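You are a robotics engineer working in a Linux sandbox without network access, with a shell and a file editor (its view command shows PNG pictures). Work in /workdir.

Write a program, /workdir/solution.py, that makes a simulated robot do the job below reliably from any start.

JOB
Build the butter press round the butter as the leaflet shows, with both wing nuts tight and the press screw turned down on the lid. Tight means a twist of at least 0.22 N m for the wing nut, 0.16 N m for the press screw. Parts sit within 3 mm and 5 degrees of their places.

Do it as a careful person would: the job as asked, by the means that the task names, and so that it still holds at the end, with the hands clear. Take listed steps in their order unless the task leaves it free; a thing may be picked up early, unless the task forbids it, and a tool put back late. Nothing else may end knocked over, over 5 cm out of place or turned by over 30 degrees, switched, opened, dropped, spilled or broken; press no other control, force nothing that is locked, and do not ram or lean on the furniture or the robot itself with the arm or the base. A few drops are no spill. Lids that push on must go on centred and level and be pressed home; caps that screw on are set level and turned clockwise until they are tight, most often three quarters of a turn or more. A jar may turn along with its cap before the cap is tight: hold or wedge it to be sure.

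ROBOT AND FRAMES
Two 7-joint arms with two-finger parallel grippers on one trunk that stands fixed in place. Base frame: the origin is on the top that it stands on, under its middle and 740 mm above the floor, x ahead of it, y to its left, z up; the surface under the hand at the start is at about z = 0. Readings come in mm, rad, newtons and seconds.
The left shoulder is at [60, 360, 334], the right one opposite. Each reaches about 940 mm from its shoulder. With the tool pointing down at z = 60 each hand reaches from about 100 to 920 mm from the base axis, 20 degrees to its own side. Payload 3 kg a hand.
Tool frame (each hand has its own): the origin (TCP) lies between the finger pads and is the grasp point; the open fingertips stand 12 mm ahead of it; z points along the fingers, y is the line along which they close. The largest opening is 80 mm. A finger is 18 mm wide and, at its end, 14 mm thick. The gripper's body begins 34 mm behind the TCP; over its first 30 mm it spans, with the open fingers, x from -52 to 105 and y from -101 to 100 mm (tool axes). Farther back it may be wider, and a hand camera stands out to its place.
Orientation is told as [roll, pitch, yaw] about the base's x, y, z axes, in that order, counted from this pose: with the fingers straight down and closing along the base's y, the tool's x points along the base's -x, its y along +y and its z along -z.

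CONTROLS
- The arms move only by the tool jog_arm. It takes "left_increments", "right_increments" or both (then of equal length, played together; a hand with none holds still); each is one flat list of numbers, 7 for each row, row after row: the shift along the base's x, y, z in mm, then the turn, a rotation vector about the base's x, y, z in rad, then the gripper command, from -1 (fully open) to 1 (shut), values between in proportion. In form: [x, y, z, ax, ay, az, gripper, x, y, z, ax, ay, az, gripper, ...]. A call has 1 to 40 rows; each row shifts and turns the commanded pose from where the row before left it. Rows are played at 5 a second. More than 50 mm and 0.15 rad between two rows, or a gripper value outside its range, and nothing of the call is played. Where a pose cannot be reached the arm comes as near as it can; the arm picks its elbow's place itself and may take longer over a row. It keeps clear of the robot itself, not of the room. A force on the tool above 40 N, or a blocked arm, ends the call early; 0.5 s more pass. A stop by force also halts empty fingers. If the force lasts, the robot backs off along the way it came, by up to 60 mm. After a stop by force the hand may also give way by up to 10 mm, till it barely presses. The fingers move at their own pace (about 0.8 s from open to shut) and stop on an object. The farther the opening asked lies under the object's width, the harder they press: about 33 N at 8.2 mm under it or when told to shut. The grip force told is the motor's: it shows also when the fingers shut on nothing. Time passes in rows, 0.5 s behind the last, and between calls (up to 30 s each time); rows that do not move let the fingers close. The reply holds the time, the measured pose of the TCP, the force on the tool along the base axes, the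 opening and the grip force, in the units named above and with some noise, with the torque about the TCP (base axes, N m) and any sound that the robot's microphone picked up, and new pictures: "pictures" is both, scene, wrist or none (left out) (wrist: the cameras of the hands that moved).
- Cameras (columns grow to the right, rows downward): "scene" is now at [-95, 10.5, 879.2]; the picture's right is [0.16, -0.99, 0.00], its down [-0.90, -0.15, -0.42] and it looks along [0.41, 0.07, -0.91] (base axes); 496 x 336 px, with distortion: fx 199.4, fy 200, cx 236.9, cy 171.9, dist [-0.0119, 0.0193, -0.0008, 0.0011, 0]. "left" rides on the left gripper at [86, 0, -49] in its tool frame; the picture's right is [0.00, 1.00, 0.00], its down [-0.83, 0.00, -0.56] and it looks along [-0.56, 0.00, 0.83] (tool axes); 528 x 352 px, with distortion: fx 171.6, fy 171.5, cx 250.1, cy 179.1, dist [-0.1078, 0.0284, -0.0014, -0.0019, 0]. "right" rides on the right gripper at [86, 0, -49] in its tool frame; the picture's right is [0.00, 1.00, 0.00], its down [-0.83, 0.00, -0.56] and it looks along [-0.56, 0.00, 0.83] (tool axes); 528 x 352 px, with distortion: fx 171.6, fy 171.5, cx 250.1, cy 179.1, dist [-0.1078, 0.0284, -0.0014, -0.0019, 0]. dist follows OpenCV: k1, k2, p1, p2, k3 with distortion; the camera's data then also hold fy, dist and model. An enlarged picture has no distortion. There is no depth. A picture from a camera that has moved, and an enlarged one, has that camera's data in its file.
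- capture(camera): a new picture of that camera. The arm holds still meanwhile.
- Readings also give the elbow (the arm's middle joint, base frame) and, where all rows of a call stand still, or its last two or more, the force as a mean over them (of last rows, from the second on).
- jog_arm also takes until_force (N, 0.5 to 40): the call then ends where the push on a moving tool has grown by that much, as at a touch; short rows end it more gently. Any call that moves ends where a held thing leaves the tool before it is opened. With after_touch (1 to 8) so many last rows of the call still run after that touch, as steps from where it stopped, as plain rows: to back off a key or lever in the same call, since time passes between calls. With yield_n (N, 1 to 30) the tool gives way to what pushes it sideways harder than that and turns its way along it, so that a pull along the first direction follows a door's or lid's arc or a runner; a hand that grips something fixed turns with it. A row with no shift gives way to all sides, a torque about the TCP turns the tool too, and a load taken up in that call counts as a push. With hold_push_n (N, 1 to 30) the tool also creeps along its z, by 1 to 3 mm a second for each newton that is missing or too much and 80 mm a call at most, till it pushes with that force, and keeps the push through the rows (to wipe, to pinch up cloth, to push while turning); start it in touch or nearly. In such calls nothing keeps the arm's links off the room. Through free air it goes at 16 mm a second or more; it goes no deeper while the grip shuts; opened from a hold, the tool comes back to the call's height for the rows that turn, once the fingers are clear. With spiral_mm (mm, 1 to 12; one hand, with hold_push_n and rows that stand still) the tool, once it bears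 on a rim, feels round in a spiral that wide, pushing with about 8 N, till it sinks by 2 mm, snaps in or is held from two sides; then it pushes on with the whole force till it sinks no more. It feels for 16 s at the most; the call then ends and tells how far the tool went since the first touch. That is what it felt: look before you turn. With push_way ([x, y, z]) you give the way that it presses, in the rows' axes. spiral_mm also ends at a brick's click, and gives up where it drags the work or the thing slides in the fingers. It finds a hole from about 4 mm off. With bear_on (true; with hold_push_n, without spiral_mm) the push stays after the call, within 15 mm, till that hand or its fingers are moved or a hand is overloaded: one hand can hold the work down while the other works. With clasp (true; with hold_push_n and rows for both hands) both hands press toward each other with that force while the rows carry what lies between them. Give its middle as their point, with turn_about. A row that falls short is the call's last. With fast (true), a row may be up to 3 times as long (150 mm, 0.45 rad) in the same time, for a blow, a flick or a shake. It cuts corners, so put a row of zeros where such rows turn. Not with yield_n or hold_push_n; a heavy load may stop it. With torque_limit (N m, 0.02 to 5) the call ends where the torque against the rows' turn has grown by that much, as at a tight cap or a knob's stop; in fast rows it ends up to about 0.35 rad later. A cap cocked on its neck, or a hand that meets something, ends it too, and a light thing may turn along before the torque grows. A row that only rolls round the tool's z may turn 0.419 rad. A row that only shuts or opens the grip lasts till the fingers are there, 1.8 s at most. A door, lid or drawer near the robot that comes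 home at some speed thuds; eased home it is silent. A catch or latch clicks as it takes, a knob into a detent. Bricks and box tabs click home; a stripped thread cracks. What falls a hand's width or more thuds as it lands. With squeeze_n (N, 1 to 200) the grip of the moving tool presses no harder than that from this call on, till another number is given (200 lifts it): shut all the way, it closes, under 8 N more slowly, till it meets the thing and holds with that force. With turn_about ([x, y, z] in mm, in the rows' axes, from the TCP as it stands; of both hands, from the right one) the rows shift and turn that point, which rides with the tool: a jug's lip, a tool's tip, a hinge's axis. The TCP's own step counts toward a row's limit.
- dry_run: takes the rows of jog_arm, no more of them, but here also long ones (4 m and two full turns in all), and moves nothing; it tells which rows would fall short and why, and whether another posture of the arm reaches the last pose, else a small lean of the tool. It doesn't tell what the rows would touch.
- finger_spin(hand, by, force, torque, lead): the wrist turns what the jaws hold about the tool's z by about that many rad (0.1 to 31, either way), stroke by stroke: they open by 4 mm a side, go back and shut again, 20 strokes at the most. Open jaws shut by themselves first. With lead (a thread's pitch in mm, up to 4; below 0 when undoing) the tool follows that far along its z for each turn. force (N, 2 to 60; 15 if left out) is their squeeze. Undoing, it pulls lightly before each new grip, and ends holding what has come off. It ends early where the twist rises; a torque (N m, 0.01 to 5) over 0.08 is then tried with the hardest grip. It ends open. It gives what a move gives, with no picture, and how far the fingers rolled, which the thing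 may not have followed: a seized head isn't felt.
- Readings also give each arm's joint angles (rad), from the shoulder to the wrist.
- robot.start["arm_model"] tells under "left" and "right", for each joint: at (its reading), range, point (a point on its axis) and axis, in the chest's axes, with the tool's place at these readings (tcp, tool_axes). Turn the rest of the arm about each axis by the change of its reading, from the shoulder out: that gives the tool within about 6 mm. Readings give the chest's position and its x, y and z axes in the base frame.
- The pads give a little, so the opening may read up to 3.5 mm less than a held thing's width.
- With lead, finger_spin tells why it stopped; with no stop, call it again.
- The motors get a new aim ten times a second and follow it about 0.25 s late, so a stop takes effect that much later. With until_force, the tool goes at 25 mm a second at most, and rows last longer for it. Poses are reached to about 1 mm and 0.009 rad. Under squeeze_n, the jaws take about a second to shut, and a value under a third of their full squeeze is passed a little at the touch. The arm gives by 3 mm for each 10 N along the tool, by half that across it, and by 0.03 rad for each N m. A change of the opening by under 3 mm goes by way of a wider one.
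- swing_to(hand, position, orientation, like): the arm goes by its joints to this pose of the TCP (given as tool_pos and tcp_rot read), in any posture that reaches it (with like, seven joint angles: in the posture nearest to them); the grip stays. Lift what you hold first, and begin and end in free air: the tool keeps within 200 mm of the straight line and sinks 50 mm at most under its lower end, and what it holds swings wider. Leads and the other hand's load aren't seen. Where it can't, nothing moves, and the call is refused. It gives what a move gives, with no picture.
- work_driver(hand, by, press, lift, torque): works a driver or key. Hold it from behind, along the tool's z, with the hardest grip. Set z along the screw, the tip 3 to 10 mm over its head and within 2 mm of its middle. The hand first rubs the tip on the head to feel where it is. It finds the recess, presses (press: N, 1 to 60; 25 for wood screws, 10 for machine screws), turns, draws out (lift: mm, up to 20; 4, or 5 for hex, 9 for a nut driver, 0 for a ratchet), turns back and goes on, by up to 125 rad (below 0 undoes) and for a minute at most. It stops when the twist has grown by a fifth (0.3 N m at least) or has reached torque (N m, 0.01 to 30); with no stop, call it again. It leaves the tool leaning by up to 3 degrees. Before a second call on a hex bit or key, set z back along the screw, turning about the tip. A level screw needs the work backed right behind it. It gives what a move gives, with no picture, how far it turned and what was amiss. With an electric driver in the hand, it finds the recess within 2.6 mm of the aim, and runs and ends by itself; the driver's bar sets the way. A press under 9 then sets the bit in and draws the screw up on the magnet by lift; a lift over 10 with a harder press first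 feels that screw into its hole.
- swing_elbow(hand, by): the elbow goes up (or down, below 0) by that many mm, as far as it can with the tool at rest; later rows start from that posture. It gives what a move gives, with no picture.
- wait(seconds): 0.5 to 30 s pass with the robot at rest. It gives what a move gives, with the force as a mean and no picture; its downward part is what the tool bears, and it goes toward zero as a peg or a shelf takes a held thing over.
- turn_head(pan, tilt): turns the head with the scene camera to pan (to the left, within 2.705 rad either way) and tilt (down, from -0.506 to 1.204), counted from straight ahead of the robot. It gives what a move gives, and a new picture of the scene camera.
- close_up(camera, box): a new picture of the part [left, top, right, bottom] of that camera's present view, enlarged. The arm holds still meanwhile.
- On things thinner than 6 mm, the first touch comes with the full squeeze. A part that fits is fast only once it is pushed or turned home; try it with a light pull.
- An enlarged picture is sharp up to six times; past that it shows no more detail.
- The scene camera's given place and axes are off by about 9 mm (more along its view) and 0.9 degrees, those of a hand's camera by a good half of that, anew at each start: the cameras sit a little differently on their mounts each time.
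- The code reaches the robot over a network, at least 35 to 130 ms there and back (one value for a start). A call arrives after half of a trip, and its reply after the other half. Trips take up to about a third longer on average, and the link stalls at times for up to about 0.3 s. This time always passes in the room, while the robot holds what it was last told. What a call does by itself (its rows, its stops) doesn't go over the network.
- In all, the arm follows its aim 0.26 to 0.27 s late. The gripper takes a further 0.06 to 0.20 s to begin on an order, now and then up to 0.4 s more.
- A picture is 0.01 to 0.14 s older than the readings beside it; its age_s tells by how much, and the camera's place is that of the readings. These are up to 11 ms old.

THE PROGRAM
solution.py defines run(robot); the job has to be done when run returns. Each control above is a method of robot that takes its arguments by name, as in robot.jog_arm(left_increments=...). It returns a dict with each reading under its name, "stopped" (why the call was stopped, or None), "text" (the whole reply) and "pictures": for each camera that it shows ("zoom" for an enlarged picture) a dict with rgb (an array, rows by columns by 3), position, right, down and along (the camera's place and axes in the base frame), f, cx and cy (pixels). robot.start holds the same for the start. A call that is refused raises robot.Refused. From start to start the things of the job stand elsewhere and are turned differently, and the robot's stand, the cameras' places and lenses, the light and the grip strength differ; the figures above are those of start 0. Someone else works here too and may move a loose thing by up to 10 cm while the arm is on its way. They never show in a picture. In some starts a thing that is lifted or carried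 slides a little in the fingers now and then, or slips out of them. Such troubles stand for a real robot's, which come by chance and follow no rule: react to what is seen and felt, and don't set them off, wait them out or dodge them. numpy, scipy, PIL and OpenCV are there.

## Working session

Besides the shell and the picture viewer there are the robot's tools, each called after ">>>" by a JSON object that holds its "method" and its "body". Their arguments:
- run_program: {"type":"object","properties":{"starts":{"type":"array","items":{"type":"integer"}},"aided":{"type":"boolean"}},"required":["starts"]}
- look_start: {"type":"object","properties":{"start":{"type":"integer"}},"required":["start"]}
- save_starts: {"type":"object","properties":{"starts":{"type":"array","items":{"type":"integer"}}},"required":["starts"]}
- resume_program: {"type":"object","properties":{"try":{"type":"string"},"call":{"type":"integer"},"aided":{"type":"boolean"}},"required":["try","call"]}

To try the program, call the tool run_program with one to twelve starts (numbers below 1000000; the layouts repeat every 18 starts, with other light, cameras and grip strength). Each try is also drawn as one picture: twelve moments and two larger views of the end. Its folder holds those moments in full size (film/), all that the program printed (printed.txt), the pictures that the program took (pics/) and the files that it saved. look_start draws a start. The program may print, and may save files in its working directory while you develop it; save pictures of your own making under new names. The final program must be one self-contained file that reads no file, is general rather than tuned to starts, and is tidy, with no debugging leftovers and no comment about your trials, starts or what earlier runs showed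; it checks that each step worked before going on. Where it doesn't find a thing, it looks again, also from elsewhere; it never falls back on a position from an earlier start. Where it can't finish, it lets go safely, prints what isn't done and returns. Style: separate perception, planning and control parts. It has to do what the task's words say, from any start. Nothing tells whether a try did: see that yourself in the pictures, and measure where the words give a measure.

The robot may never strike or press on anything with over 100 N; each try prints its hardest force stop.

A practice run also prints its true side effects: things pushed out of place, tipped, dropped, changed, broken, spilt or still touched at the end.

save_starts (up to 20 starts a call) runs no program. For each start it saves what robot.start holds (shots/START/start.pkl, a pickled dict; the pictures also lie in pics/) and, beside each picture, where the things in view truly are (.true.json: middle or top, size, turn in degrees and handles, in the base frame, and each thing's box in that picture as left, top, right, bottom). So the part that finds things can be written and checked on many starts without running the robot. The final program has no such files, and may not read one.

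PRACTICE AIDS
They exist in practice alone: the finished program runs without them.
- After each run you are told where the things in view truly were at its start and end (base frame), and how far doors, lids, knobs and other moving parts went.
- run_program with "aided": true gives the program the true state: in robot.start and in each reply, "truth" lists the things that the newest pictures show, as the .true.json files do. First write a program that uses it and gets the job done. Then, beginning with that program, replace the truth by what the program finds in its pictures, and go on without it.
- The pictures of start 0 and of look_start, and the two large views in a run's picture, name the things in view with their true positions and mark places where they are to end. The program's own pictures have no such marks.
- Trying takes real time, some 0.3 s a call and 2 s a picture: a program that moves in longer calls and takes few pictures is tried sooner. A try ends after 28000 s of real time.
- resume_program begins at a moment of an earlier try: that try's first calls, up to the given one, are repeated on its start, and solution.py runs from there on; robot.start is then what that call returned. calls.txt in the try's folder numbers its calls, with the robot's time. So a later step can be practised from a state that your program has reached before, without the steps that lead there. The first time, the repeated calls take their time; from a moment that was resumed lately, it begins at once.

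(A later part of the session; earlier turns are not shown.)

```bash
cd /workdir && cat src/f_job.py
```

```text
# ======================================================================================
# The job
# ======================================================================================

MOUNT_PLAY = np.array([5, 5, 10, 0.012, 0.012, 0.012])      # how far a camera may sit from its stated pose
PRESS_PLAY = np.array([3, 3, 0.3, 0.002, 0.002, 0.03])
SWAY = np.array([1, 1, 1, 0.005, 0.005, 0.003])             # how far one camera may disagree with the other
HEAVIEST = 5.0                                              # N; more than any one part weighs
MIDDLE = 336, 60                                            # of the table
VANTAGES = (0, 0), (-80, 50), (60, -50), (-80, -70)         # shifts of the views over it, for a second look
# The distances, headings and pitches from which a hand may look at a lost part.
INSPECTION = [(430, 0, 0.596)] + [(460, yaw, 0.03) for yaw in (1.2, -1.2, 0, 2.2, -2.2, 0.6, -0.6)]
# Where, beside its seat, a part that catches is tried.
SEARCH = [(0, 0), (0, 0), (1.2, 0), (-1.2, 0), (0, 1.2), (0, -1.2), (1.3, 1.3), (-1.3, -1.3), (1.3, -1.3), (-1.3, 1.3),
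          (2.4, 0), (-2.4, 0)]


class Workplace:
    """Keeps track of the things on the table, and takes the hands' cameras to where they see them."""

    def __init__(self, robot):
        self.hands = self.left, self.right = Hand(robot, "left"), Hand(robot, "right")
        self.press = None       # the board with all that is built on it
        self.built = []         # those parts, in the board's frame
        self.tipped = []        # which of its pieces lean in their grooves
        self.things = []        # all else on the table
        self.lost = {}          # the parts that may lie anyhow, and the poses in which they were last seen
        self.open_seats = {name: list(step.seats) for name, step in STEPS.items()}

    @property
    def scene(self):
        return [self.press, TRUNK, WALL] + self.things

    @property
    def pieces(self):
        """The press as separate things."""
        board = Thing("board", KINDS["board"].shape, self.press.pose, KINDS["board"])
        return [board] + [part.at(self.press.pose @ part.pose) for part in self.built]

    def parts(self, step):
        parts = [thing for thing in self.things if thing.name == step.name]
        if not parts:
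            raise Trouble(f"the {step.name} was not found")
        return parts

    def missing(self, name, found):
        return len(self.open_seats.get(name, [name])) - sum(thing.name == name for thing in found)

    def lose(self, part, *earlier_poses):
        self.things = [thing for thing in self.things if thing is not part]
        self.lost[part.name] = [part.pose, *earlier_poses]

    def book(self, part, seat):
        """Counts a part as built in."""
        self.things.remove(part)
        self.built.append(part.at(seat))
        self.press.shape = self.press.shape.joined(part.shape, seat)
        seats = self.open_seats[part.name]
        del seats[int(np.argmin([norm((other - seat)[:3, 3]) for other in seats]))]

    def take_turn(self, hand):
        for other in self.hands:
            if other is not hand:
                other.retire()

    def overview(self, hand, x, y):
        """A view from high above a point of the table."""
        self.take_turn(hand)
        hand.swing(camera_over(np.array([x + 64, y, 0]), 440, 0, 0.596, hand.camera))
        hand.set_opening(80)
        return hand.look([(x + a, y + b, 0) for a in span(240) for b in span(340)])

    def inspect(self, point, radius):
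        """Up to three views of a point's surroundings, from far apart."""
        hand, views = self.left if point[1] > 40 else self.right, []
        self.take_turn(hand)
        for distance, yaw, pitch in INSPECTION:
            pose = camera_over(point, distance, hand.sign * yaw, pitch, hand.camera)
            wanted = len(views) < 3 and all(norm((pose @ hand.camera)[:3, 3] - view.eye) > 200 for view in views)
            if wanted and hand.arm.can_pose(pose, Obstacles(self.scene)) and hand.swing(pose):
                hand.set_opening(80)
                views.append(hand.look(point + list(itertools.product(span(radius), span(radius), (-20, 40)))))
        return views

    def side_views(self, hand, seat, points):
        """A view of points over a seat from the other hand, nearly level; none if it can't be had."""
        other = self.left if hand is self.right else self.right
        for yaw in -1.9, -2.25:
            pose = camera_over(np.r_[seat[:2, 3], 135], 430, other.sign * yaw, -0.52, other.camera)
            there = norm((other.pose - pose)[:3, 3]) < 20
            if there or other.arm.can_pose(pose, Obstacles(self.scene)) and other.swing(pose):
                if other.opening < 80:
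                    other.set_opening(80)
                view = other.look(points)
                view.mount = other.mount.at(other.mount.pose)
                view.fingers.append(Thing("hand", hand_shape(hand.width), hand.pose))
                fit([view], [self.press], {view.mount: SWAY}, self.scene)
                note('  side view', agreement([view], self.press, self.scene), difference(other.mount.pose, view.mount.pose), view, self.press)  # DEBUG
                if agreement([view], self.press, self.scene) > 0.45:
                    return [view]
        return []

    def calibrate(self):
        """Finds the board, and from views round it how the two cameras really sit."""
        views, self.press = [], None
        for hand in self.hands:
            hand.mount.pose = shift()
            if hand.pose[0, 3] > 0:
                hand.go(hand.front)
        for hand in self.hands:
            views.append(self.overview(hand, *MIDDLE))
            self.press = self.press or detect([PlanView(views[-1])], "board", [], least=0.3)
            if not self.press:
                raise Trouble("the board was not found")
            middle = apply(self.press.pose, [0, 0, 40])
            for yaw, pitch in (-1.4, 0.45), (0.3, 0.05):
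                hand.go(camera_over(middle, 300, hand.sign * yaw, pitch, hand.camera))
                views.append(hand.look(apply(self.press.pose, self.press.shape.corners())))
        loose = {self.press: ON_TABLE, self.left.mount: MOUNT_PLAY, self.right.mount: MOUNT_PLAY}
        fit(views, [self.press], loose, [self.press], 12)
        scores = [agreement([view], self.press, []) for view in views]
        note('calibrated', scores, [difference(shift(), hand.mount.pose) for hand in self.hands], self.press)  # DEBUG
        if min(scores) < 0.5:
            raise Trouble("the views of the board do not agree")

    def find_press(self, plan):
        if settle([plan.view], self.press, self.scene) < 0.5:
            board = detect([plan], "board", [], least=0.25)
            if not board:
                raise Trouble("the press was not found")
            turns = round(wrap(heading(self.press.pose) - heading(board.pose)) / np.pi)
            self.press.pose = board.pose @ turn(z=turns * np.pi)
            settle([plan.view], self.press, [], reach=20)
            note('press moved', agreement([plan.view], self.press, []), self.press)  # DEBUG
        self.check_sides(plan.view)

    def check_press(self, view):
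        before = self.press.pose
        fit([view], [self.press], {self.press: PRESS_PLAY}, self.scene)
        score = agreement([view], self.press, self.scene)
        if score < .6: note('  press', score, view, self.press)  # DEBUG
        self.press.pose = levelled(self.press.pose, 0) if score > 0.35 else before
        if score <= 0.35:
            raise Trouble("the press is not where it was")
        self.check_sides(view)

    def check_sides(self, view):
        """Until a clamp holds them, a part that catches may tip the sides outward, and they stay so."""
        pieces = [] if any(part.name == "clamp" for part in self.built) else self.pieces
        self.tipped = [number for number, piece in enumerate(pieces)
                       if piece.name == "side" and has_tipped(view, piece, pieces + self.things)]
        if self.tipped: note('TIPPED', self.tipped, view, [pieces[k] for k in self.tipped])  # DEBUG

    def search(self, plans, name, found):
        """Looks closely wherever a missing part may lie, till it is seen; else None."""
        scene, standing = self.pieces + found[1:], detect(plans, name, found)
        former = self.lost.get(name, [shift(*MIDDLE)])
        hints = former + [self.press.pose @ seat for seat in self.open_seats[name]]
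        hints += [standing.pose] if standing else []
        beneath = [landing(pose[:3, 3] + 20 * UP, np.r_[pose[:2, 3], 14], scene) for pose in former]
        seen = []
        for point in ([standing.centre()] if standing else []) + suspects(plans, name, scene, beneath)[:4] + beneath:
            if all(norm(point - other) > 35 for other in seen):
                seen.append(point)
                views = self.inspect(point, np.ptp(KINDS[name].shape.corners(), axis=0).max() / 2 + 50)
                part = len(views) > 1 and locate(views, name, scene, point, hints)
                if part:
                    return part
        return None

    def take_stock(self, x, y):
        """Lists anew all that is on the table, from views over and beside a point."""
        plans = [PlanView(self.overview(hand, x, y + aside))
                 for hand, aside in ((self.right, 0), (self.right, -300), (self.left, 300))]
        self.find_press(plans[0])
        found, moved = [self.press] + [leaflet for plan in plans for leaflet in plan.leaflets()], {}
        for thing in [thing for thing in self.things if thing.kind]:
            if not is_upright(thing.pose):
                self.lose(thing)
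            elif still_there(plans, thing, self.scene):
                found.append(thing)
            else:
                moved[thing.name] = [thing.pose]
        for name in list(KINDS)[1:]:
            for _ in range(0 if name in self.lost else self.missing(name, found)):
                thing = detect(plans, name, found)
                note('found' if not self.things else 'refound', name, thing)  # DEBUG
                found += [thing] if thing else []
        self.lost = {**moved, **self.lost}
        for name in STEPS:
            for _ in range(self.missing(name, found)):
                found += filter(None, [self.search(plans, name, found)])
        self.lost = {name: poses for name, poses in self.lost.items() if name in STEPS and self.missing(name, found)}
        self.things = found[1:] + [box for plan in plans for box in plan.clutter(found + [ARM_FEET])]

    def survey(self):
        """Looks over the table, and while a part is missing, again from elsewhere."""
        for vantage in VANTAGES:
            self.take_stock(*np.add(MIDDLE, vantage))
            if not any(self.missing(name, self.things) for name in STEPS):
                return

    def look_closely(self, hand, part, spin=0.0):
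        view, before = hand.look(part.surroundings(20)), part.pose
        score = settle([view], part, self.scene, 5, spin)
        note('close look', score, difference(before, part.pose)[:2], part, view)  # DEBUG
        if score < part.kind.faintest - 0.1 * is_stray(part):
            part.pose = before
            raise Trouble(f"the {part.name} is not where it was")
        if norm(difference(before, part.pose)[3:]) > 0.5:
            raise Trouble(f"the {part.name} is turned")


class Job(Workplace):
    """Works through the leaflet."""

    def __init__(self, robot):
        super().__init__(robot)
        self.plan = None        # the plan that is being carried out
        self.failed = []        # the plans that the arm could not follow, or that need not be tried twice

    def planner(self, step):
        return Planner(step, self.open_seats[step.name], self.hands, self.scene)

    # ---- Taking and carrying ----

    def get_ready(self, searches):
        """The first plan that the robot finds within its reach, with the hand swung to its beginning; or None."""
        for plans in searches:
            refused = []
            for plan in (plan for plan in plans if not any(map(plan.is_like, refused + self.failed))):
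                self.take_turn(plan.hand)
                if plan.hand.swing(plan.route.poses[0]) and plan.hand.can_follow(plan.route):
                    note('plan', plan.part.name, plan.hand.side, 'pinch' * plan.grip.slants + ('fit' if plan.step else 'drag' if plan.grip.drags else 'carry'), plan.cost, plan.grasp[:3, 3], lean(plan.part.pose @ plan.grasp), plan.route.room, plan.goal[:2, 3], plan.goal[2, :3] if plan.grip.slants else '')  # DEBUG
                    self.plan = plan
                    return plan
                refused.append(plan)
                note('  no', plan.part.name, plan.hand.side, plan.cost, plan.grasp[:3, 3], lean(plan.grasp), plan.route.room)  # DEBUG
                if len(refused) > 9:
                    break
        return None

    def approach(self, plan):
        """Brings the open fingers near the part, after a close look at it."""
        hand, part, grip = plan.hand, plan.part, plan.grip
        hand.opening = grip.opening
        hand.go_by(*hand.arm.way_down(part.pose @ plan.grasp, grip.backed(part.pose @ plan.grasp))[:2])
        self.look_closely(hand, part)
        hand.go_by(grip.backed(part.pose @ plan.grasp))
        plan.origin = part.pose

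    def take(self, plan):
        hand, part = plan.hand, plan.part
        self.approach(plan)
        if hand.touch(part.pose @ plan.grasp, 5) and norm((hand.pose - part.pose @ plan.grasp)[:3, 3]) > 2.5:
            note('met', difference(part.pose @ plan.grasp, hand.pose), hand.force)  # DEBUG
            raise Trouble(f"the fingers met something beside the {part.name}")
        hand.set_opening(0, squeeze_n=STEPS[part.name].squeeze)
        note('gripped', hand.width, difference(hand.pose, part.pose @ plan.grasp)[:3])  # DEBUG
        if not plan.grip.narrowest < hand.width < plan.grip.width + 2.5:
            raise Trouble(f"the fingers did not get the {part.name}")
        plan.held = inverse(hand.pose) @ part.pose
        plan.held[1, 3] = inverse(plan.grasp)[1, 3]

    def carry(self, plan):
        """Lifts the held part, and brings it over its goal."""
        hand = plan.hand
        hand.ease(raised(hand.aim, plan.grip.depth))
        if hand.force[2] < -HEAVIEST:
            raise Blocked(f"the {plan.part.name} hangs on to something")
        note('  lifted', hand.force)  # DEBUG
        hand.travel(path(hand.aim, plan.crossing[0]) + plan.crossing[1:])
        if not plan.holds:
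            raise Dropped("the part slipped out of the fingers")

    def release(self, plan, opening=0):
        hand, plan.held = plan.hand, None
        hand.set_opening(max(opening, hand.width + RELEASE_GAP, plan.grip.width + RELEASE_GAP))
        hand.ease(plan.grip.backed(hand.aim))
        hand.go_by(hand.arm.outward(raised(hand.aim, 40)))

    def set_down(self, plan, goal, height):
< truncated lines 285-286 >
...(plan.held)
        hand.go(raised(place, height))
        if hand.touch(raised(place, -8), 4, row=2.5) and (hand.pose - place)[2, 3] > 3:
            hand.touch(raised(place, -8), 6, row=2)
        note('set down', difference(goal, plan.hand.pose @ plan.held))  # DEBUG
        plan.part.pose = goal
        self.release(plan)

    def drag(self, plan):
        """Sets the fingertips on the part, or round a boss on it, and slides it over the mat."""
        hand, part, grip = plan.hand, plan.part, plan.grip
        self.approach(plan)
        if not hand.touch(raised(part.pose @ plan.grasp, -8), 2, row=2):
            raise Trouble(f"the {part.name} is not where it was")
        if grip.gap:
            hand.set_opening(grip.width - 3)
        held = inverse(hand.pose) @ part.pose
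        hand.bear(path(hand.aim, plan.goal @ inverse(held), row=(5, 0.04), eased=False), 5)
        note('dragged', difference(plan.goal, hand.pose @ held), hand.force, hand.width)  # DEBUG
        part.pose = shift(*(hand.pose @ held - plan.goal)[:2, 3]) @ plan.goal
        hand.set_opening(grip.opening)
        hand.ease(grip.backed(hand.aim))
        hand.go_by(hand.arm.outward(raised(hand.aim, LOOK_HEIGHT - grip.depth)))

    def move_aside(self, plan):
        """Drags, carries or turns a part to where it is easier to take, and sees how it has come to rest."""
        if plan.grip.drags:
            self.drag(plan)
        else:
            self.take(plan)
            self.carry(plan)
            self.set_down(plan, plan.goal, plan.hover)
        if plan.grip in STEPS[plan.part.name].aside:
            self.look_closely(plan.hand, plan.part, spin=0.4)
            self.plan = None
        else:
            self.failed.append(plan)
            self.lose(plan.part)
            self.plan = None
            self.survey()

    def clear_crossbar(self):
        """Takes the crossbar from behind the board while it can be had, if the mould will be in the hand's way."""
        step, later = STEPS["crossbar"], [Thing("mould", MOULD, self.press.pose)]
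        for _ in range(4):
            planner, bar = self.planner(step), self.parts(step)[0]
            if not is_stray(bar) and next(planner.within(self.scene + later).fittings([bar], EASY), None):
                return
            plan = self.get_ready([planner.detours(bar, later), planner.detours(bar)]
                                  + [planner.rescues(bar), planner.tugs(bar)] * is_stray(bar))
            if not plan:
                return
            self.move_aside(plan)

    def straighten(self, number):
        """Stands up a side that has tipped, by closing the fingers gently where it ought to be."""
        pieces = self.pieces
        planner, side = self.planner(STEPS["side"]).within(pieces + self.scene[1:]), pieces[number]
        plan = self.get_ready([planner.moves(STRAIGHTENING_GRIP, side, [(0, side.pose)], DESPERATE)])
        if plan:
            hand = plan.hand
            hand.opening = plan.grip.opening
            hand.go_by(*hand.arm.way_down(plan.pick, plan.grip.backed(plan.pick))[:3])
            if not hand.touch(plan.pick, 5):
                hand.set_opening(0, squeeze_n=7)
            note('straightened', hand.width, hand.force)  # DEBUG
            self.release(plan)
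            self.check_press(hand.look(self.press.surroundings(0)))
            self.plan = None

    # ---- Fitting ----

    def sight(self, plan, seat, gripped, from_aside):
        """Measures the held part against the press, if need be also with the other hand's camera."""
        hand, part, goal = plan.hand, plan.part, self.press.pose @ seat
        part.pose = hand.pose @ gripped
        points = np.vstack([part.surroundings(8), part.at(goal).surroundings(8),
                            apply(self.press.pose, [(x, y, TOP) for x in span(80) for y in span(45)])])
        views = [hand.look(points)]
        before = self.press.pose  # DEBUG
        self.check_press(views[0])
        views += self.side_views(hand, goal, points) if from_aside else []
        score = fit_held(views, part, self.scene, hand.pose)
        note('sight', score, difference(before, self.press.pose)[:2], difference(gripped, inverse(hand.pose) @ part.pose), *views, part)  # DEBUG
        plan.held = inverse(hand.pose) @ part.pose
        slide, home = plan.held @ inverse(gripped), self.press.pose @ seat @ inverse(plan.held)
        slid = abs(slide[2, 3]) + 40 * abs(rotation_vector(slide)[1])
        cramped = slid > 1 and crowding(home, hand.width + RELEASE_GAP, Obstacles([self.press])) > DESPERATE
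        if score < part.kind.faintest or slid > 11 or cramped:
            raise Trouble(f"the {part.name} has shifted in the fingers")

    def push_home(self, step, hand, home):
        """Lowers the held part from above its seat; tells whether it got there."""
        hand.go(raised(home, step.entry + 5))
        if step.entry > step.lead_in and hand.touch(raised(home, step.lead_in + 3), 4):
            note('insert early', difference(home, hand.pose), hand.force)  # DEBUG
            return False
        if not hand.touch(raised(home, step.lead_in - 5), step.push, row=1.5):
            hand.touch(raised(home, -6), step.push, row=3)
        for _ in range(2):
            gap = (hand.pose - home)[2, 3]
            if step.thread + 1.2 < gap < step.lead_in - 1:      # it has entered and binds: give way to its guides
                note('  binds', difference(home, hand.pose), hand.force)  # DEBUG
                hand.play([shift(*0.3 * hand.force[:2]) @ hand.aim] * 2)
                hand.touch(raised(hand.aim, -gap - 6), 1.5 * step.push, row=1.5)
        note('insert', difference(home, hand.pose), hand.force, hand.torque)  # DEBUG
        return (hand.pose - home)[2, 3] < step.thread + 1.8

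    def insert(self, plan, seat):
        """Tries the part on its seat, and if it catches, a little beside it."""
        hand, step, gripped = plan.hand, plan.step, plan.held
        for attempt, offset in enumerate(SEARCH):
            self.sight(plan, seat, gripped, from_aside=step.edge_on or attempt > 0)
            if attempt and self.tipped:
                raise Trouble("a side of the mould has tipped")
            home = self.press.pose @ shift(*offset) @ seat @ inverse(plan.held)
            arrived, gap = self.push_home(step, hand, home), (hand.pose - home)[2, 3]
            if arrived:
                plan.part.pose = raised(self.press.pose @ seat, gap)
                return
            hand.ease(raised(hand.aim, plan.hover - gap))
        raise Trouble(f"the {step.name} does not go in")

    def tighten(self, plan, seat):
        """Turns a threaded part down, half a turn to each grip, till it holds its torque."""
        hand, step, part, plan.held = plan.hand, plan.step, plan.part, None     # its thread bears it now
        home = self.press.pose @ seat
        axis, gap = home[:3, 3], (part.pose - home)[2, 3]
        for _ in range(int(2 * (step.thread + 5) / step.pitch) + 4):
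            start, brisk = hand.pose, lean(hand.aim) < 0.02 and gap > 1 + step.pitch
            tight = hand.twist(axis, step.pitch / 2 + 0.4, step.torque, 0.3 if brisk else 0.1)
            gap += (hand.pose - start)[2, 3]
            part.pose = raised(home, gap) @ turn(z=hand_heading(hand.pose) - hand_heading(start))
            note('turn', tight, gap, hand.force, hand.torque[2], hand.width)  # DEBUG
            if tight:
                return
            hand.set_opening(TURNING_OPENING)
            end = turn_about(axis, -np.pi) @ raised(home @ plan.grasp, max(gap, 1))
            hand.travel(path(hand.aim, end) + stroke(end, axis, np.pi, row=0.4))
            hand.set_opening(0)
            if hand.width < plan.grip.narrowest:
                raise Dropped(f"the {step.name} came off")
        raise Trouble(f"the {step.name} does not get tight")

    def verify(self, hand, part, seat):
        """Counts a part as built in, if it is seen on its seat."""
        step, views = STEPS[part.name], [hand.look(self.press.surroundings(0))]
        self.check_press(views[0])
        if step.thread:     # it may have turned less than the fingers
            part.pose = self.press.pose @ shift(*seat[:3, 3]) @ turn(z=heading(part.pose) - heading(self.press.pose))
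            settle(views, part, self.scene, spin=0.7)
            seat = shift(*seat[:3, 3]) @ turn(z=heading(part.pose) - heading(self.press.pose))
        part.pose = self.press.pose @ seat
        if step.edge_on:
            views += self.side_views(hand, part.pose, np.vstack([part.surroundings(8), self.press.surroundings(-25)]))
        wanted = part.centre()
        score, error = fit_seated(views, part, self.scene), part.centre() - wanted
        note('verify', score, error, *views, part)  # DEBUG
        if score < part.kind.faintest - 0.1 or norm(error[:2]) > 3 or abs(error[2]) > (5 if len(views) == 1 else 2.5):
            raise Trouble(f"the {part.name} is not seen in its place")
        self.book(part, seat)

    def build_in(self, plan, set_on):
        """Brings a part to its seat, unless it is set on already, and tightens it if it has a thread."""
        step, seat = plan.step, inverse(self.press.pose) @ plan.goal
        self.take(plan)
        if not set_on:
            self.carry(plan)
            self.insert(plan, seat)
        if plan.grip.slants:        # a slanting hand cannot turn it
            self.release(plan)
        else:
            if step.thread:
                self.tighten(plan, seat)
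            self.release(plan, TURNING_OPENING if step.thread else 0)
            self.verify(plan.hand, plan.part, seat)
        self.plan = None

    def fit_part(self, step):
        """Fits the next part of a step. One that has fallen over or is hard to take is first stood up or moved."""
        for number in self.tipped:
            self.straighten(number)
        count = len(self.built)
        for moves in range(8):
            planner, parts = self.planner(step), self.parts(step)
            seated = [part for part in parts if planner.seat_of(part) is not None]
            if seated and not step.thread:
                self.book(seated[0], inverse(self.press.pose) @ planner.seat_of(seated[0]))
            else:
                searches = [planner.fittings(seated, DESPERATE)] if seated else planner.searches(parts, moves < 3)
                plan = self.get_ready(searches)
                if not plan:
                    raise Trouble(f"no hand can bring the {step.name} to its place")
                if plan.step:
                    self.build_in(plan, plan.part in seated)
                else:
                    self.move_aside(plan)
            if len(self.built) > count:
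                return
        raise Trouble(f"the {step.name} stays hard to take")

    # ---- After trouble ----

    def park(self, plan):
        """Sets a held part down on a free spot."""
        parking = next(self.planner(STEPS[plan.part.name]).parkings(plan), None)
        if not parking:
            raise Trouble("there is no free spot")
        note('park', parking.cost, parking.goal[:2, 3])  # DEBUG
        plan.hand.travel(path(plan.hand.aim, parking.crossing[0]) + parking.crossing[1:])
        self.set_down(plan, parking.goal, parking.hover)

    def put_back(self, plan):
        """Takes a held part back along the way that it came."""
        hand, way = plan.hand, plan.crossing
        nearest = int(np.argmin([norm(difference(hand.aim, pose) * [1, 1, 0.3, 100, 100, 100]) for pose in way]))
        hand.ease(raised(hand.aim, max((way[nearest] - hand.aim)[2, 3], 1)))
        hand.travel(path(hand.aim, way[nearest]) + way[nearest::-1])
        self.set_down(plan, plan.origin, plan.grip.depth)

    def lower(self, plan):
        """Sets a held part down on whatever is under it."""
        plan.hand.touch(raised(plan.hand.aim, -plan.part.at(plan.hand.aim @ plan.held).bottom() - 5), 4)
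        plan.part.pose = plan.hand.pose @ plan.held
        self.release(plan)

    def back_off(self, doubtful):
        """Sets a held part down and frees the fingers. A part that was touched, or is doubtful, counts as lost."""
        plan, self.plan = self.plan, None
        if not plan:
            return
        self.take_turn(plan.hand)
        for way_out in [self.park] * (plan not in self.failed) + [self.put_back, self.lower]:
            if plan.holds:
                with contextlib.suppress(Trouble):
                    way_out(plan)
        hand = plan.hand
        if plan.held is not None:
            plan.part.pose = hand.pose @ plan.held
        if plan.origin is not None:
            self.lose(plan.part, plan.origin)
        elif doubtful:
            self.lose(plan.part)
        if hand.opening < hand.width + 2:
            hand.set_opening(hand.width + RELEASE_GAP)
        hand.play(path(hand.aim, plan.grip.backed(hand.aim), row=(8, 0.1)))

    def persist(self, action, *arguments):
        """Tries an action, and after trouble again with a fresh look over the table."""
        troubles = []
        while True:
            try:
                if troubles and self.things:
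                    self.back_off(doubtful=len(troubles) > 1)
                    self.survey()
                return action(*arguments)
            except Trouble as trouble:
                print(f"Trouble: {trouble}.")
                note('TROUBLE', str(trouble), [h.pose[:3, 3] for h in self.hands if h.pose[0, 3] > 0])  # DEBUG
                troubles.append(str(trouble))
                if isinstance(trouble, Blocked) and self.plan:
                    self.failed.append(self.plan)
                if troubles.count(troubles[-1]) > 4 or len(troubles) > 12:
                    raise

    # ---- From start to end ----

    def work(self):
        if not self.things:
            self.persist(self.calibrate)
            self.persist(self.survey)
        for step in STEPS.values():
            if step.name == "butter" and self.open_seats["butter"]:
                self.persist(self.clear_crossbar)
            while self.open_seats[step.name]:
                checkpoint(self)  # DEBUG
                self.persist(self.fit_part, step)

    def leave(self):
        """Lets go of all, and takes the hands away."""
        for action in functools.partial(self.back_off, doubtful=False), self.left.retire, self.right.retire:
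            try:
                action()
            except Exception as trouble:
                print(f"Trouble on leaving: {trouble}.")


def run(robot):
    job = Job(robot)
    try:
        job.work()
        print("The press is built, and the nuts and the screw are tight.")
    except Exception as trouble:        # whatever went wrong, the hands must let go
        left = ", ".join(name for name, seats in job.open_seats.items() for _ in seats)
        print(f"Not finished: {trouble}. Not fitted: {left}.")
        import traceback; traceback.print_exc()  # DEBUG
    job.leave()
```

```bash
cd /workdir && cat src/b_kit.py; cat dv.py lg
```

```text
# ======================================================================================
# The kit. A part's origin is the middle of its underside; the board's x is its long axis.
# ======================================================================================

TOP = 28.0                      # height of the board's top
RIM = TOP + 64.0                # height of the mould's rim
SHOULDER, STUD = 126.0, 158.0   # heights of the posts' shoulders and of their threaded tips
POST = 108.0                    # from the board's middle to a post

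# Colours as redness, blueness and brightness against the mat (logarithms), and their spreads.
MAT = (0.01, 0.0, -0.1), (0.045, 0.06, 0.6)
DARK_WOOD = (0.41, -0.08, -0.40), (0.12, 0.12, 0.45)
BROWN_WOOD = (0.47, -0.28, -0.25), (0.10, 0.12, 0.60)
AMBER_WOOD = (0.40, -0.28, 0.15), (0.10, 0.12, 0.40)
PALE_WOOD = (0.30, -0.17, 0.33), (0.10, 0.12, 0.35)
YELLOW = (0.23, -0.39, 0.52), (0.12, 0.15, 0.35)
CHINA = (0.19, -0.03, 0.25), (0.08, 0.12, 0.40)
BRASS = (0.35, -0.65, 0.10), (0.22, 0.33, 1.00)
STEEL = (0.14, 0.07, 0.10), (0.06, 0.07, 0.50)
WHITE = (0.16, 0.07, 0.50), (0.09, 0.10, 0.40)


@dataclass(eq=False)
class Kind:
    """A sort of thing as it stands on the table."""
    shape: Shape
    foot: float                 # height of its underside
    patches: list               # colour, x values, y values and height of spots on its upper faces
    period: float = np.pi       # the turn after which it looks the same; 0 if it is round
    holder: str = ""            # what it comes standing in
    sockets: tuple = ()         # and where in that
    faintest: float = 0.45      # the least that its edges agree with a close view of it
    trim: tuple = ()            # its other colours

    @property
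    def colours(self):
        return [colour for colour, *_ in self.patches] + list(self.trim)


@dataclass(eq=False)
class Thing:
    name: str
    shape: Shape
    pose: np.ndarray = field(default_factory=shift)
    kind: Kind = None

    def centre(self):
        return apply(self.pose, self.shape.centre())

    def surroundings(self, margin):
        """The corners of a box that leaves a margin round it."""
        corners = self.shape.corners()
        return apply(self.pose, corners + margin * np.sign(corners - self.shape.centre()) * [1, 1, 0.2])

    def bottom(self):
        """The height of its lowest point."""
        return apply(self.pose, self.shape.points)[:, 2].min()

    def at(self, pose):
        return Thing(self.name, self.shape, pose, self.kind)


def board_shape():
    shape = Shape().box(span(130), span(70), (0, TOP)).rectangle(span(35.7), span(17.6), TOP)
    for sign in (-1, 1):
        shape.rectangle(span(78.75), (sign * 26.9, sign * 42.1), TOP)
        shape.cylinder(sign * POST, 0, 12, (TOP, TOP + 3), rims=[TOP + 3])
        shape.cylinder(sign * POST, 0, 8, (TOP + 3, SHOULDER), rims=[SHOULDER])
        shape.cylinder(sign * POST, 0, 4, (SHOULDER, STUD))
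    return shape


def side_shape():
    """The grooves face the side's +y."""
    shape = Shape().solid(span(78), (-7, 2), (0, 74)).solid(span(78), span(7), (0, 10))
    for x in (-78, -63.5), span(49.5), (63.5, 78):
        shape.solid(x, (0, 7), (0, 74))
    half = [(78, -7), (78, 7), (63.5, 7), (63.5, 2), (49.5, 2), (49.5, 7)]
    outline = half + [(-x, y) for x, y in half[::-1]]
    for x, y in itertools.product(span(78), span(7)):
        shape.line((x, y, 2), (x, y, 74))
    for sign in (-1, 1):
        shape.chain([(sign * x, 7, z) for x, z in ((49.5, 74), (49.5, 10), (63.5, 10), (63.5, 74))])
    return shape.loop([(x, y, 74) for x, y in outline]).rectangle(span(78), span(6.5), 0.1)


def clamp_shape():
    shape = Shape().solid(span(6.5), span(49.25), (28.5, 36)).rectangle(span(6.5), span(49.25), 36)
    for y in (-49.25, -42), (42, 49.25):
        shape.solid(span(6.5), y, (0, 36)).rectangle(span(5.5), y, 0.1)
    for x in span(6.5):
        shape.chain([(x, -42, 2), (x, -42, 28.5), (x, 42, 28.5), (x, 42, 2)])
        for y in span(49.25):
            shape.line((x, y, 2), (x, y, 36))
    return shape


def crossbar_shape():
    shape = Shape().box(span(125), span(17), (0, 20)).circle(0, 0, 22, 12).circle(0, 0, 22, 7)
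    return shape.circle(-POST, 0, 20, 4.7).circle(POST, 0, 20, 4.7)


def nut_shape():
    shape = Shape().cylinder(0, 0, 8.7, (0, 12.8), rims=[0.3, 12.5]).circle(0, 0, 12.8, 4.1)
    wing = (8, 13.5), (12, 21.8), (16.5, 22.6), (20, 20.5), (21, 13), (14, 2.2), (9, 2.2)
    for sign in (-1, 1):
        shape.solid((sign * 8, sign * 15), span(2), (3, 14)).solid((sign * 12, sign * 20), span(2), (12, 22))
        for y in span(2):
            shape.chain([(sign * x, y, z) for x, z in wing])
    return shape


def screw_shape():
    shape = Shape().cylinder(0, 0, 3.8, (0, 16), rims=[0.5]).cylinder(0, 0, 6.2, (16, 52.5))
    return shape.cylinder(0, 0, 20.5, (52.5, 69.5), rims=[52.5, 69.5])


def plate_shape():
    shape = Shape().box(span(49), span(26.5), (6, 18)).solid(span(35), span(17), (0, 6))
    for sign in (-1, 1):        # the border of its pattern
        shape.line((-37, sign * 21.5, 18), (37, sign * 21.5, 18)).line((sign * 44, -14, 18), (sign * 44, 14, 18))
    return shape.rectangle(span(34.5), span(16.5), 0.1)


def butter_shape():
    shape = Shape().solid(span(45), span(23), (0, 39)).rectangle(span(45.2), span(23.2), 39.2)
    for corner in itertools.product(span(45.2), span(23.2)):
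        shape.line((*corner, 2), (*corner, 38))
    return shape.rectangle(span(45.2), span(23.2), 0.8)


def dish_shape():
    shape = Shape().solid(span(62), span(42), (0, 3.5))
    for sign in (-1, 1):
        shape.solid(span(62), (sign * 39, sign * 43), (0, 9)).line((-52, sign * 44.5, 9), (52, sign * 44.5, 9))
        shape.solid((sign * 59, sign * 63), span(42), (0, 9)).line((sign * 64.5, -32, 9), (sign * 64.5, 32, 9))
    return shape


KINDS = {
    "board": Kind(board_shape(), 0, [(DARK_WOOD, (-120, -60, 0, 60, 120), (-56, 56), TOP)], trim=[STEEL]),
    "crossbar": Kind(crossbar_shape(), 0, [(DARK_WOOD, (-90, -60, -30, 30, 60, 90), (0,), 20)], trim=[BRASS]),
    "rack": Kind(Shape().box(span(90), span(48), (0, 18)), 0, [(BROWN_WOOD, (-84, 84), (-42, 0, 42), 18)]),
    "side": Kind(side_shape(), 8, [(PALE_WOOD, (-70, -35, 0, 35, 70), (0,), 74)], 2 * np.pi, "rack", [(0, 26)]),
    "block": Kind(Shape().box(span(85), span(43), (0, 24)), 0, [(BROWN_WOOD, (-78, -30, 28, 78), (-37, 37), 24)]),
    "end": Kind(Shape().box(span(6.5), span(32), (0, 64), chamfer=2), 8,
                [(PALE_WOOD, (0,), (-24, -8, 8, 24), 64)], np.pi, "block", [(-60, 0), (0, 0)]),
    "screw": Kind(screw_shape(), 8, [(DARK_WOOD, (-11, 0, 11), (-11, 0, 11), 72)], 0, "block", [(57.5, 0)],
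                  faintest=0.3, trim=[STEEL]),
    "dish": Kind(dish_shape(), 0, [(CHINA, (-58, 58), (-38, 0, 38), 7)]),
    "butter": Kind(butter_shape(), 4, [(YELLOW, (-38, 0, 38), (-17, 17), 40)], np.pi, "dish", [(0, 0)]),
    "lid": Kind(Shape().box(span(49), span(26.5), (0, 14), chamfer=2).cylinder(0, 0, 12, (14, 34), rims=[34]), 0,
                [(PALE_WOOD, (-40, 40), (-18, 18), 14), (DARK_WOOD, (-5, 5), (-5, 5), 34)]),
    "plate": Kind(plate_shape(), 0, [(AMBER_WOOD, (-40, 0, 40), (-18, 0, 18), 18)]),
    "clamp": Kind(clamp_shape(), 0, [(BRASS, (0,), (-40, -20, 0, 20, 40), 36)]),
    "nut": Kind(nut_shape(), 0, [(BRASS, (0,), (-6, 6), 13), (BRASS, (-17, 17), (0,), 22),
                                 (BRASS, (-11, 11), (0,), 17)]),
}
LEAFLET_LEAN = 0.46
CLUTTER_HEIGHT = 100.0


def finger_shape(opening):
    shape = Shape()
    for sign in (-1, 1):
        for x, y, z in (9.5, (0, 14.5), (-8, 12)), (11, (7, 22), (-19, -8)), (13, (10, 27), (-34, -19)):
            shape.solid(span(x), sign * (opening / 2 + np.array(y)), z)
    return shape


HAND_BODY = (Shape().solid(span(22), span(101), (-50, -34)).solid(span(32), span(101), (-100, -50))
             .solid((-52, 0), span(15), (-76, -44))             # the plug
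             .solid((0, 105), span(16), (-80, -34))             # the camera and its bracket
             .solid(span(50), span(50), (-290, -100))           # the wrist
             .solid(span(37), (-94, 0), (-160, -102)))          # and its handle
FOREARM = Shape().solid(span(52), (-55, 130), (-260, 52))
HAND_OUTLINE = [(105, 0, -50), (-52, 0, -60)] + [(x, y, -60) for x in span(28) for y in (-101, -55, 55, 101)]


def visible_hand(opening):
    """What the hand's camera sees of its own hand."""
    return finger_shape(opening + 0.6).solid(span(23), span(101), (-70, -35))


def hand_shape(opening):
    shape = finger_shape(opening)
    shape.boxes += HAND_BODY.boxes
    return shape
from lib import *
import pickle,time
from mont import mont
NAMES={'press board':'board','pattern plate':'plate','butter block':'butter','long mould side':'side','short mould end':'end','brass clamp':'clamp','pressing lid':'lid','crossbar':'crossbar','wing nut':'nut','press screw':'screw','grooved block':'rack','holding block':'block','butter dish':'dish'}
def pose_of(p):
    T=shift(*p[0]); T[:3,:3]=p[1]; return T
def view_of(s,mounts,w=80):
    return View(s['pic'],mounts[s['hand']],[Thing('f',finger_shape(w),pose_of(s['pose']))])
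def truth_things(T):
    out=[]
    for t in T:
        if t['name'] in NAMES:
            n=NAMES[t['name']];k=KINDS[n]; out.append(Thing(n,k.shape,shift(*t['centre'][:2],k.foot)@turn(z=np.radians(t['yaw'])),k))
    return out
def draw(view,things,scene=None,s=2):
    im=np.ascontiguousarray(cv2.resize(view.image[...,::-1].clip(0,255).astype(np.uint8),None,fx=s,fy=s,interpolation=cv2.INTER_CUBIC))
    for m in match_edges([view],things,things if scene is None else scene,0):
        g,a=m.errors(1.3*m.blur)
        for u,b in zip(m.pixels,a): cv2.circle(im,tuple(int(v) for v in ((u+.5)*s-.5)*16),16,(0,255,0) if b>.4 else (0,0,255),-1,cv2.LINE_AA,4)
    return im
def err(t,T):
    c=[x for x in T if x.name==t.name]
    if not c: return np.zeros(3)
    x=min(c,key=lambda x:norm(x.pose[:2,3]-t.pose[:2,3])); p=t.kind.period
    return np.r_[t.pose[:2,3]-x.pose[:2,3], np.degrees((heading(t.pose)-heading(x.pose)+p/2)%p-p/2) if p else 0]

def state(path):
    job,n=load('/workdir/runs/'+path)
    for h in job.hands: h.arm.neighbour=h.arm.points[0]*[1,-1,1]
    for t in job.things:
        if t.kind: t.kind=KINDS[t.name]; t.shape=t.kind.shape
    return job
#!/bin/bash
# lg RUN [from-call] [to-call] [width] [extra exclusions]
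d=$(ls -d /workdir/runs/$1 /workdir/runs/$1* 2>/dev/null | head -1)
grep -v -E ' (detect|found|suspect|still|off|creep) |refound screw|dry ok|^  File|^    +[~^a-z]|CHECKPOINT|Traceback' $d/log.txt | grep -v -E "${5:-NOTHINGHERE}" | awk -v a=${2:-0} -v b=${3:-99999} '($1+0>=a && $1+0<=b) || (/^[A-Za-z<]/ && b>9000)' | sed 's/\.00\b//g; s/-0\b /0 /g' | cut -c1-${4:-200}
```

```bash
cd /workdir && sed -n 1,260p src/d_planning.py
```

```text
# ======================================================================================
# Planning
# ======================================================================================

READY_HEIGHT = 330.0    # an empty hand swings from place to place at this height
LOOK_HEIGHT = 70.0      # the hand looks at a part from this far above its grasp
HOVER_HEIGHT = 9.0      # and at the seat with the part this far above all that it could touch
RELEASE_GAP = 7.0       # how much wider than a part the fingers open to let it go
TURNING_OPENING = 56.0  # they open this far to pass round a wing nut or the knob
EASY, FAIR, DESPERATE = 6, 12, 25       # costs of plans
ROW = 40.0, 0.13        # the longest shift and turn of one row
WORK_AREA = (100, 565), (-420, 540)     # where parts may be set down
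MOULD = Shape().solid(span(80), span(50), (TOP, RIM + 20))
TRUNK = Thing("trunk", Shape().cylinder(0, 0, 40, (0, 900))
              .cylinder(60, 360, 52, (0, 420)).cylinder(60, -360, 52, (0, 420)))
WALL = Thing("wall", Shape().solid((700, 900), span(1500), (0, 900)))       # behind the leaflets
TABLE = Thing("table", Shape().solid(span(2000), span(2000), (-100, 0)))
ARM_FEET = Thing("feet", Shape().solid((-100, 140), (260, 460), (0, 60)).solid((-100, 140), (-460, -260), (0, 60)))


def raised(pose, height):
    return shift(z=height) @ pose


@dataclass(eq=False)
class Grip:
    """A way to hold a part, or to set the fingertips on top of it in order to drag it along."""
    width: float            # its thickness between the pads
    depth: float            # how far it must rise from where it stands, and the fingers over it
    grasps: list            # tool poses in its frame, each with a cost
    gap: float = 16         # how much wider than the part the fingers open to take it
    drags: bool = False
    slants: bool = False    # whether the fingers come and go along their own length instead of plumb
    aligns: bool = False    # whether the part may turn between the pads till it is narrower

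    @property
    def opening(self):
        return min(self.width + self.gap, 80)

    @property
    def narrowest(self):
        """The least opening that the fingers read while they hold the part."""
        return 1.5 if self.aligns else self.width - 5

    def best_grasps(self):
        cheapest = min(cost for cost, _ in self.grasps)
        return [grasp for cost, grasp in self.grasps if cost < cheapest + 0.01][:4]

    def backed(self, pose):
        """Where the fingers are clear of a part that they take or leave in this pose."""
        return pose @ shift(z=-self.depth) if self.slants else raised(pose, self.depth)


def from_above(floor, headings, offsets=(0,), tilts=(0,)):
    """Grasps on an upright part, with the fingertips down to floor; upright and central ones cost least.

    At a heading of zero the fingers close along the part's y.
    """
    return [(abs(offset - 8 * tilt) / 12 + 3 * abs(tilt),
             turn(z=yaw) @ shift(offset, 0, floor + 12 * np.cos(tilt) + 9.5 * abs(np.sin(tilt))) @ turn(y=tilt) @ DOWN)
            for yaw, offset, tilt in itertools.product(headings, offsets, tilts)]


@dataclass(eq=False)
class Step:
    """One step of the leaflet: where its parts go on the board, and how they are handled."""
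    name: str
    seats: list
    entry: float            # how far over its seat the part comes clear
    grip: Grip
    aside: tuple = None     # the grips for moving it to a handier spot first
    rests: tuple = ()       # such spots on the press, each with a cost, if the table will not do
    squeeze: float = 200
    push: float = 12
    edge_on: bool = False   # whether the hand's own camera sees too little of the held part to measure a slide
    lead_in: float = None   # how far over its seat it meets what guides it, if that is less than entry
    thread: float = 0       # how far over its seat a threaded part comes to rest when it is set on
    pitch: float = 0
    torque: float = 0       # what it is tightened to

    def __post_init__(self):
        self.lead_in = self.lead_in or self.entry
        self.aside = (self.grip,) if self.aside is None else self.aside


ALONG, ACROSS, AROUND = (0, np.pi), span(np.pi / 2), tuple(np.arange(12) * np.pi / 6)
ASKEW = tuple(yaw + off for off in (0, -0.45, 0.45) for yaw in ALONG)
TILTS = 0, 0.15, 0.3, 0.45, 0.6, 0.75, 0.85
BAR_GRIP = Grip(34, 18, from_above(8.5, ALONG, range(-75, 76, 15), (0, 0.25, 0.5)), gap=9)
STRAIGHTENING_GRIP = Grip(14, 18, from_above(64.5, ALONG, (-25, 0, 25), TILTS[:4]), gap=30, drags=True)
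STEPS = {step.name: step for step in [
    Step("plate", [shift(z=TOP - 6)], 6, Grip(53, 15, from_above(8.5, ALONG, (-20, -10, 0, 10, 20), TILTS[:5])), push=8,
         aside=(Grip(14, 10, from_above(18, AROUND, (0, -14), (0, -0.15, -0.3)), gap=0, drags=True),
                Grip(53, 18, from_above(4, ALONG, (-20, 0, 20), TILTS[:4])))),
    Step("butter", [shift(z=TOP + 12)], 2, Grip(48, 30, from_above(14, ALONG, (-20, -10, 0, 10), TILTS[:5])),
         aside=(Grip(48, 30, from_above(14, ALONG, (-10, 0, 10, 16, 22, 30), TILTS)),), squeeze=14, push=3,
         rests=[(abs(wrap(2 * yaw)) / 2 + abs(x) / 25, shift(x, 0, TOP + 12) @ turn(z=yaw))
                for x in (-25, 0, 25) for yaw in AROUND]),
    Step("side", [shift(0, -34.5, TOP - 10), shift(0, 34.5, TOP - 10) @ turn(z=np.pi)], 64,
         Grip(14, 18, from_above(64.5, ALONG, (0,), TILTS[:4])), edge_on=True, lead_in=10),
    Step("end", [shift(x, 0, TOP) for x in span(56.5)], 64,
         Grip(13, 22, from_above(54.5, ACROSS, (0, 5, 10, 15, 20), TILTS[2:5])), edge_on=True),
    Step("clamp", [shift(x, 0, RIM - 29) for x in span(70.5)], 29,
         Grip(13, 12, from_above(29.8, ACROSS, (15, 20, 25, 30, 35), TILTS[:5])), edge_on=True,
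         aside=(Grip(13, 14, from_above(28, ACROSS, (-20, 0, 20, 40), TILTS[:6])),)),
    Step("lid", [shift(z=RIM - 12)], 14, Grip(24, 22, from_above(16, AROUND, (0,), TILTS[:4])), push=6,
         aside=(Grip(24, 22, from_above(16, AROUND, (0,), TILTS[:6])),)),
    Step("crossbar", [shift(z=SHOULDER)], 32, BAR_GRIP, edge_on=True,
         aside=(Grip(24, 10, from_above(20, ACROSS, (0,), (0, -0.1)), gap=10, drags=True), BAR_GRIP)),
    Step("nut", [shift(x, 0, SHOULDER + 20) for x in span(POST)], 12, Grip(17, 25, from_above(1.5, ALONG)),
         aside=(Grip(17, 25, from_above(1.5, ASKEW, (0,), TILTS)), Grip(41, 22, from_above(4, ACROSS, (0,), TILTS))),
         rests=[(0, shift(x, 0, SHOULDER + 20) @ turn(z=yaw)) for x in span(52) for yaw in AROUND],
         push=4, thread=7.5, pitch=1.25, torque=0.32),
    Step("screw", [shift(z=RIM + 22)], 36, Grip(40.5, 22, from_above(53, AROUND[::3])), aside=(),
         push=4, thread=17, pitch=4, torque=0.26),
]}

# Where a part that lies anyhow can be pinched: boxes in its frame, and the axes along which the fingers close on them.
HOLDS = {
    "plate": [(span(49), span(26.5), (6, 18), "yz"), (span(35), span(17), (0, 18), "z")],
    "butter": [(span(42), span(24), (4, 36), "y"), (span(42), span(20), (0, 40), "z")],
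    "side": [(span(78), span(7), (0, 74), "yz")],
    "end": [(span(6.5), span(32), (0, 64), "xyz")],
    "clamp": [(span(6.5), span(49), (28.5, 36), "xz")],
    "lid": [(span(49), span(26.5), (0, 14), "yz")],
    "crossbar": [(span(125), span(17), (0, 20), "yz")],
    "nut": [(span(20.5), span(2), (10, 20), "x"), (span(4), span(8.5), (0, 13), "y")],
    "screw": [(span(20.25), span(5), (54, 68), "x"), (span(5), span(20.25), (54, 68), "y")],
}


def camera_over(target, distance, yaw, pitch, camera):
    """The tool pose from which a hand's camera, whose pose in the tool is given, looks at a point."""
    pose = turn(z=yaw) @ turn(y=pitch) @ DOWN
    return shift(*(target - apply(pose @ camera, [0, 0, distance]))) @ pose


def hand_heading(tool):
    return float(np.arctan2(-tool[0, 1], tool[1, 1]))


def path(start, end, extra_turns=0, row=ROW, eased=True):
    """Row by row from one tool pose to another; the heading changes the short way, plus whole turns."""
    spin = wrap(hand_heading(end) - hand_heading(start)) + 2 * np.pi * extra_turns
    tip = rotation_vector(inverse(turn(z=spin) @ start) @ end)
    way = end[:3, 3] - start[:3, 3]
    length = max(norm(way) / row[0], (np.hypot(spin, norm(tip)) + abs(tip[2])) / row[1], 1e-3)
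    shares = np.linspace(0, 1, int(np.ceil(length * (1.57 if eased else 1))) + 1)[1:]
    poses = []
    for share in (1 - np.cos(np.pi * shares)) / 2 if eased else shares:
        poses.append(turn(z=share * spin) @ start @ turn(*share * tip))
        poses[-1][:3, 3] = start[:3, 3] + share * way
    return poses


def stroke(start, axis, angle, drop=0.0, row=0.13):
    """Row by row a turn about an upright axis through a point, sinking evenly by drop."""
    shares = np.linspace(0, 1, int(np.ceil(abs(angle) / row)) + 1)[1:]
    return [raised(turn_about(axis, share * angle) @ start, -share * drop) for share in shares]


class Obstacles:
    """Things as oriented boxes, to measure how far something keeps from them."""

    def __init__(self, things):
        self.kit = [thing for thing in things if thing is not TRUNK]
        boxes = [thing.shape.hull_boxes() for thing in things]
        self.centres = np.vstack([apply(thing.pose, box.mean(1)) for thing, box in zip(things, boxes)])
        self.halves = np.vstack([(box[:, 1] - box[:, 0]) / 2 for box in boxes])
        self.axes = np.vstack([[thing.pose[:3, :3].T] * len(box) for thing, box in zip(things, boxes)])
        self.extents = (self.halves[:, None] @ np.abs(self.axes))[:, 0]

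    def clearance(self, shape, pose, enough=30.0):
        """A lower bound on the gap, by separating axes, up to what is enough; below zero they overlap."""
        boxes, own = shape.hull_boxes(), pose[:3, :3].T
        middles, halves = apply(pose, boxes.sum(1) / 2), (boxes[:, 1] - boxes[:, 0]) / 2
        apart = np.abs(middles - self.centres[:, None]) - halves @ np.abs(own) - self.extents[:, None]
        near = (apart < enough).all(2).any(1)
        if not near.any():
            return enough
        axes = self.axes[near]
        crossed = cross(own[None, :, None], axes[:, None]).reshape(-1, 9, 3)
        ways = unit(np.concatenate([np.broadcast_to(own, axes.shape), axes, crossed], axis=1))
        apart = np.abs(ways @ middles.T - ways @ self.centres[near, :, None]) - np.abs(ways @ own.T) @ halves.T
        apart -= np.abs(ways @ axes.transpose(0, 2, 1)) @ self.halves[near, :, None]
        return min(float(np.where(np.abs(ways).sum(2, keepdims=True) > 0.5, apart, -np.inf).max(1).min()), enough)


def is_clear(poses, loads, obstacles, gap=14):
    """loads are the shapes that move with the tool, each with its pose in the tool's frame."""
    return all(obstacles.clearance(shape, pose @ place, gap + 1) > gap for pose in poses for shape, place in loads)


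@dataclass
class Route:
    """Tool poses row by row, the joint angles at their end, and the least room that the joints had."""
    poses: list
    joints: np.ndarray
    room: float = np.inf


class Arm:
    """The kinematics of one arm."""

    ROOM = 0.1          # how far, in rad, moves should keep from the joints' ends
    STRETCHED = 0.55    # joint 4 when the arm is as good as straight
    WRIST = 210, 88     # from the TCP back to the last link, and from there across to the wrist
    FOLDED = 240        # the wrist keeps this far from the shoulder where it has the choice

    def __init__(self, model, chest):
        self.zero, self.limits = np.array(model["at"]), np.array(model["range"], float)
        self.limits[3, 0] = self.STRETCHED
        self.points, self.axes = np.array(model["point"]) + chest, unit(np.array(model["axis"]))
        self.tool = shift(*np.add(model["tcp"], chest))
        self.tool[:3, :3] = Rotation.from_matrix(np.transpose(model["tool_axes"])).as_matrix()
        self.neighbour = self.points[0] * [1, -1, 1]        # the other shoulder
        self.descents = {}

    def chain(self, joints):
        """The tool's pose, and a point and the direction of each joint's axis."""
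        links = np.tile(np.eye(4), (7, 1, 1))
        links[:, :3, :3] = Rotation.from_rotvec(self.axes * (joints - self.zero)[:, None]).as_matrix()
        links[:, :3, 3] = self.points - np.einsum("kij,kj->ki", links[:, :3, :3], self.points)
        links = np.array(list(itertools.accumulate(links, np.matmul)))
        points = np.einsum("kij,kj->ki", links[:, :3, :3], self.points) + links[:, :3, 3]
        return links[-1] @ self.tool, points, np.einsum("kij,kj->ki", links[:, :3, :3], self.axes)

    def forward(self, joints):
        """The tool's pose, and its Jacobian."""
        pose, points, axes = self.chain(joints)
        return pose, np.hstack([cross(axes, pose[:3, 3] - points), axes]).T

    def forearm(self, joints):
        """The pose at the wrist whose y is the axis of joint 6 and whose z points along the forearm."""
        _, points, axes = self.chain(joints)
        pose, along = shift(*points[5]), axes[4] * np.sign(axes[4] @ (points[5] - points[3]))
        pose[:3, :3] = np.transpose([np.cross(axes[5], along), axes[5], along])
        return pose

    def follow(self, route, poses):
        """The route carried on through these poses with the least joint motion; joints rest at their ends."""
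        joints, room, weights = route.joints, route.room, np.array([1, 1, 1, 300, 300, 300])
        for target in poses + poses[-1:]:
            pose, jacobian = self.forward(joints)
            jacobian, error = jacobian * weights[:, None], difference(pose, target) * weights
            step, free = np.zeros(7), np.ones(7, bool)
            for _ in range(2):
                part = jacobian * free
                wish = joints + step + part.T @ np.linalg.solve(part @ part.T + 25 * np.eye(6), error - jacobian @ step)
                step, free = wish.clip(*self.limits.T) - joints, wish == wish.clip(*self.limits.T)
                if free.all():
                    break
            joints = joints + step
            room = min(room, (np.abs(self.limits.T - joints).min(0) * [1, 1, 1, 2, 1, 1, 0.6]).min())
            if norm(error - jacobian @ step) > 3 or np.abs(step).max() > 0.6:
                return Route(route.poses + poses, joints, -1)
        return Route(route.poses + poses, joints, room)
```

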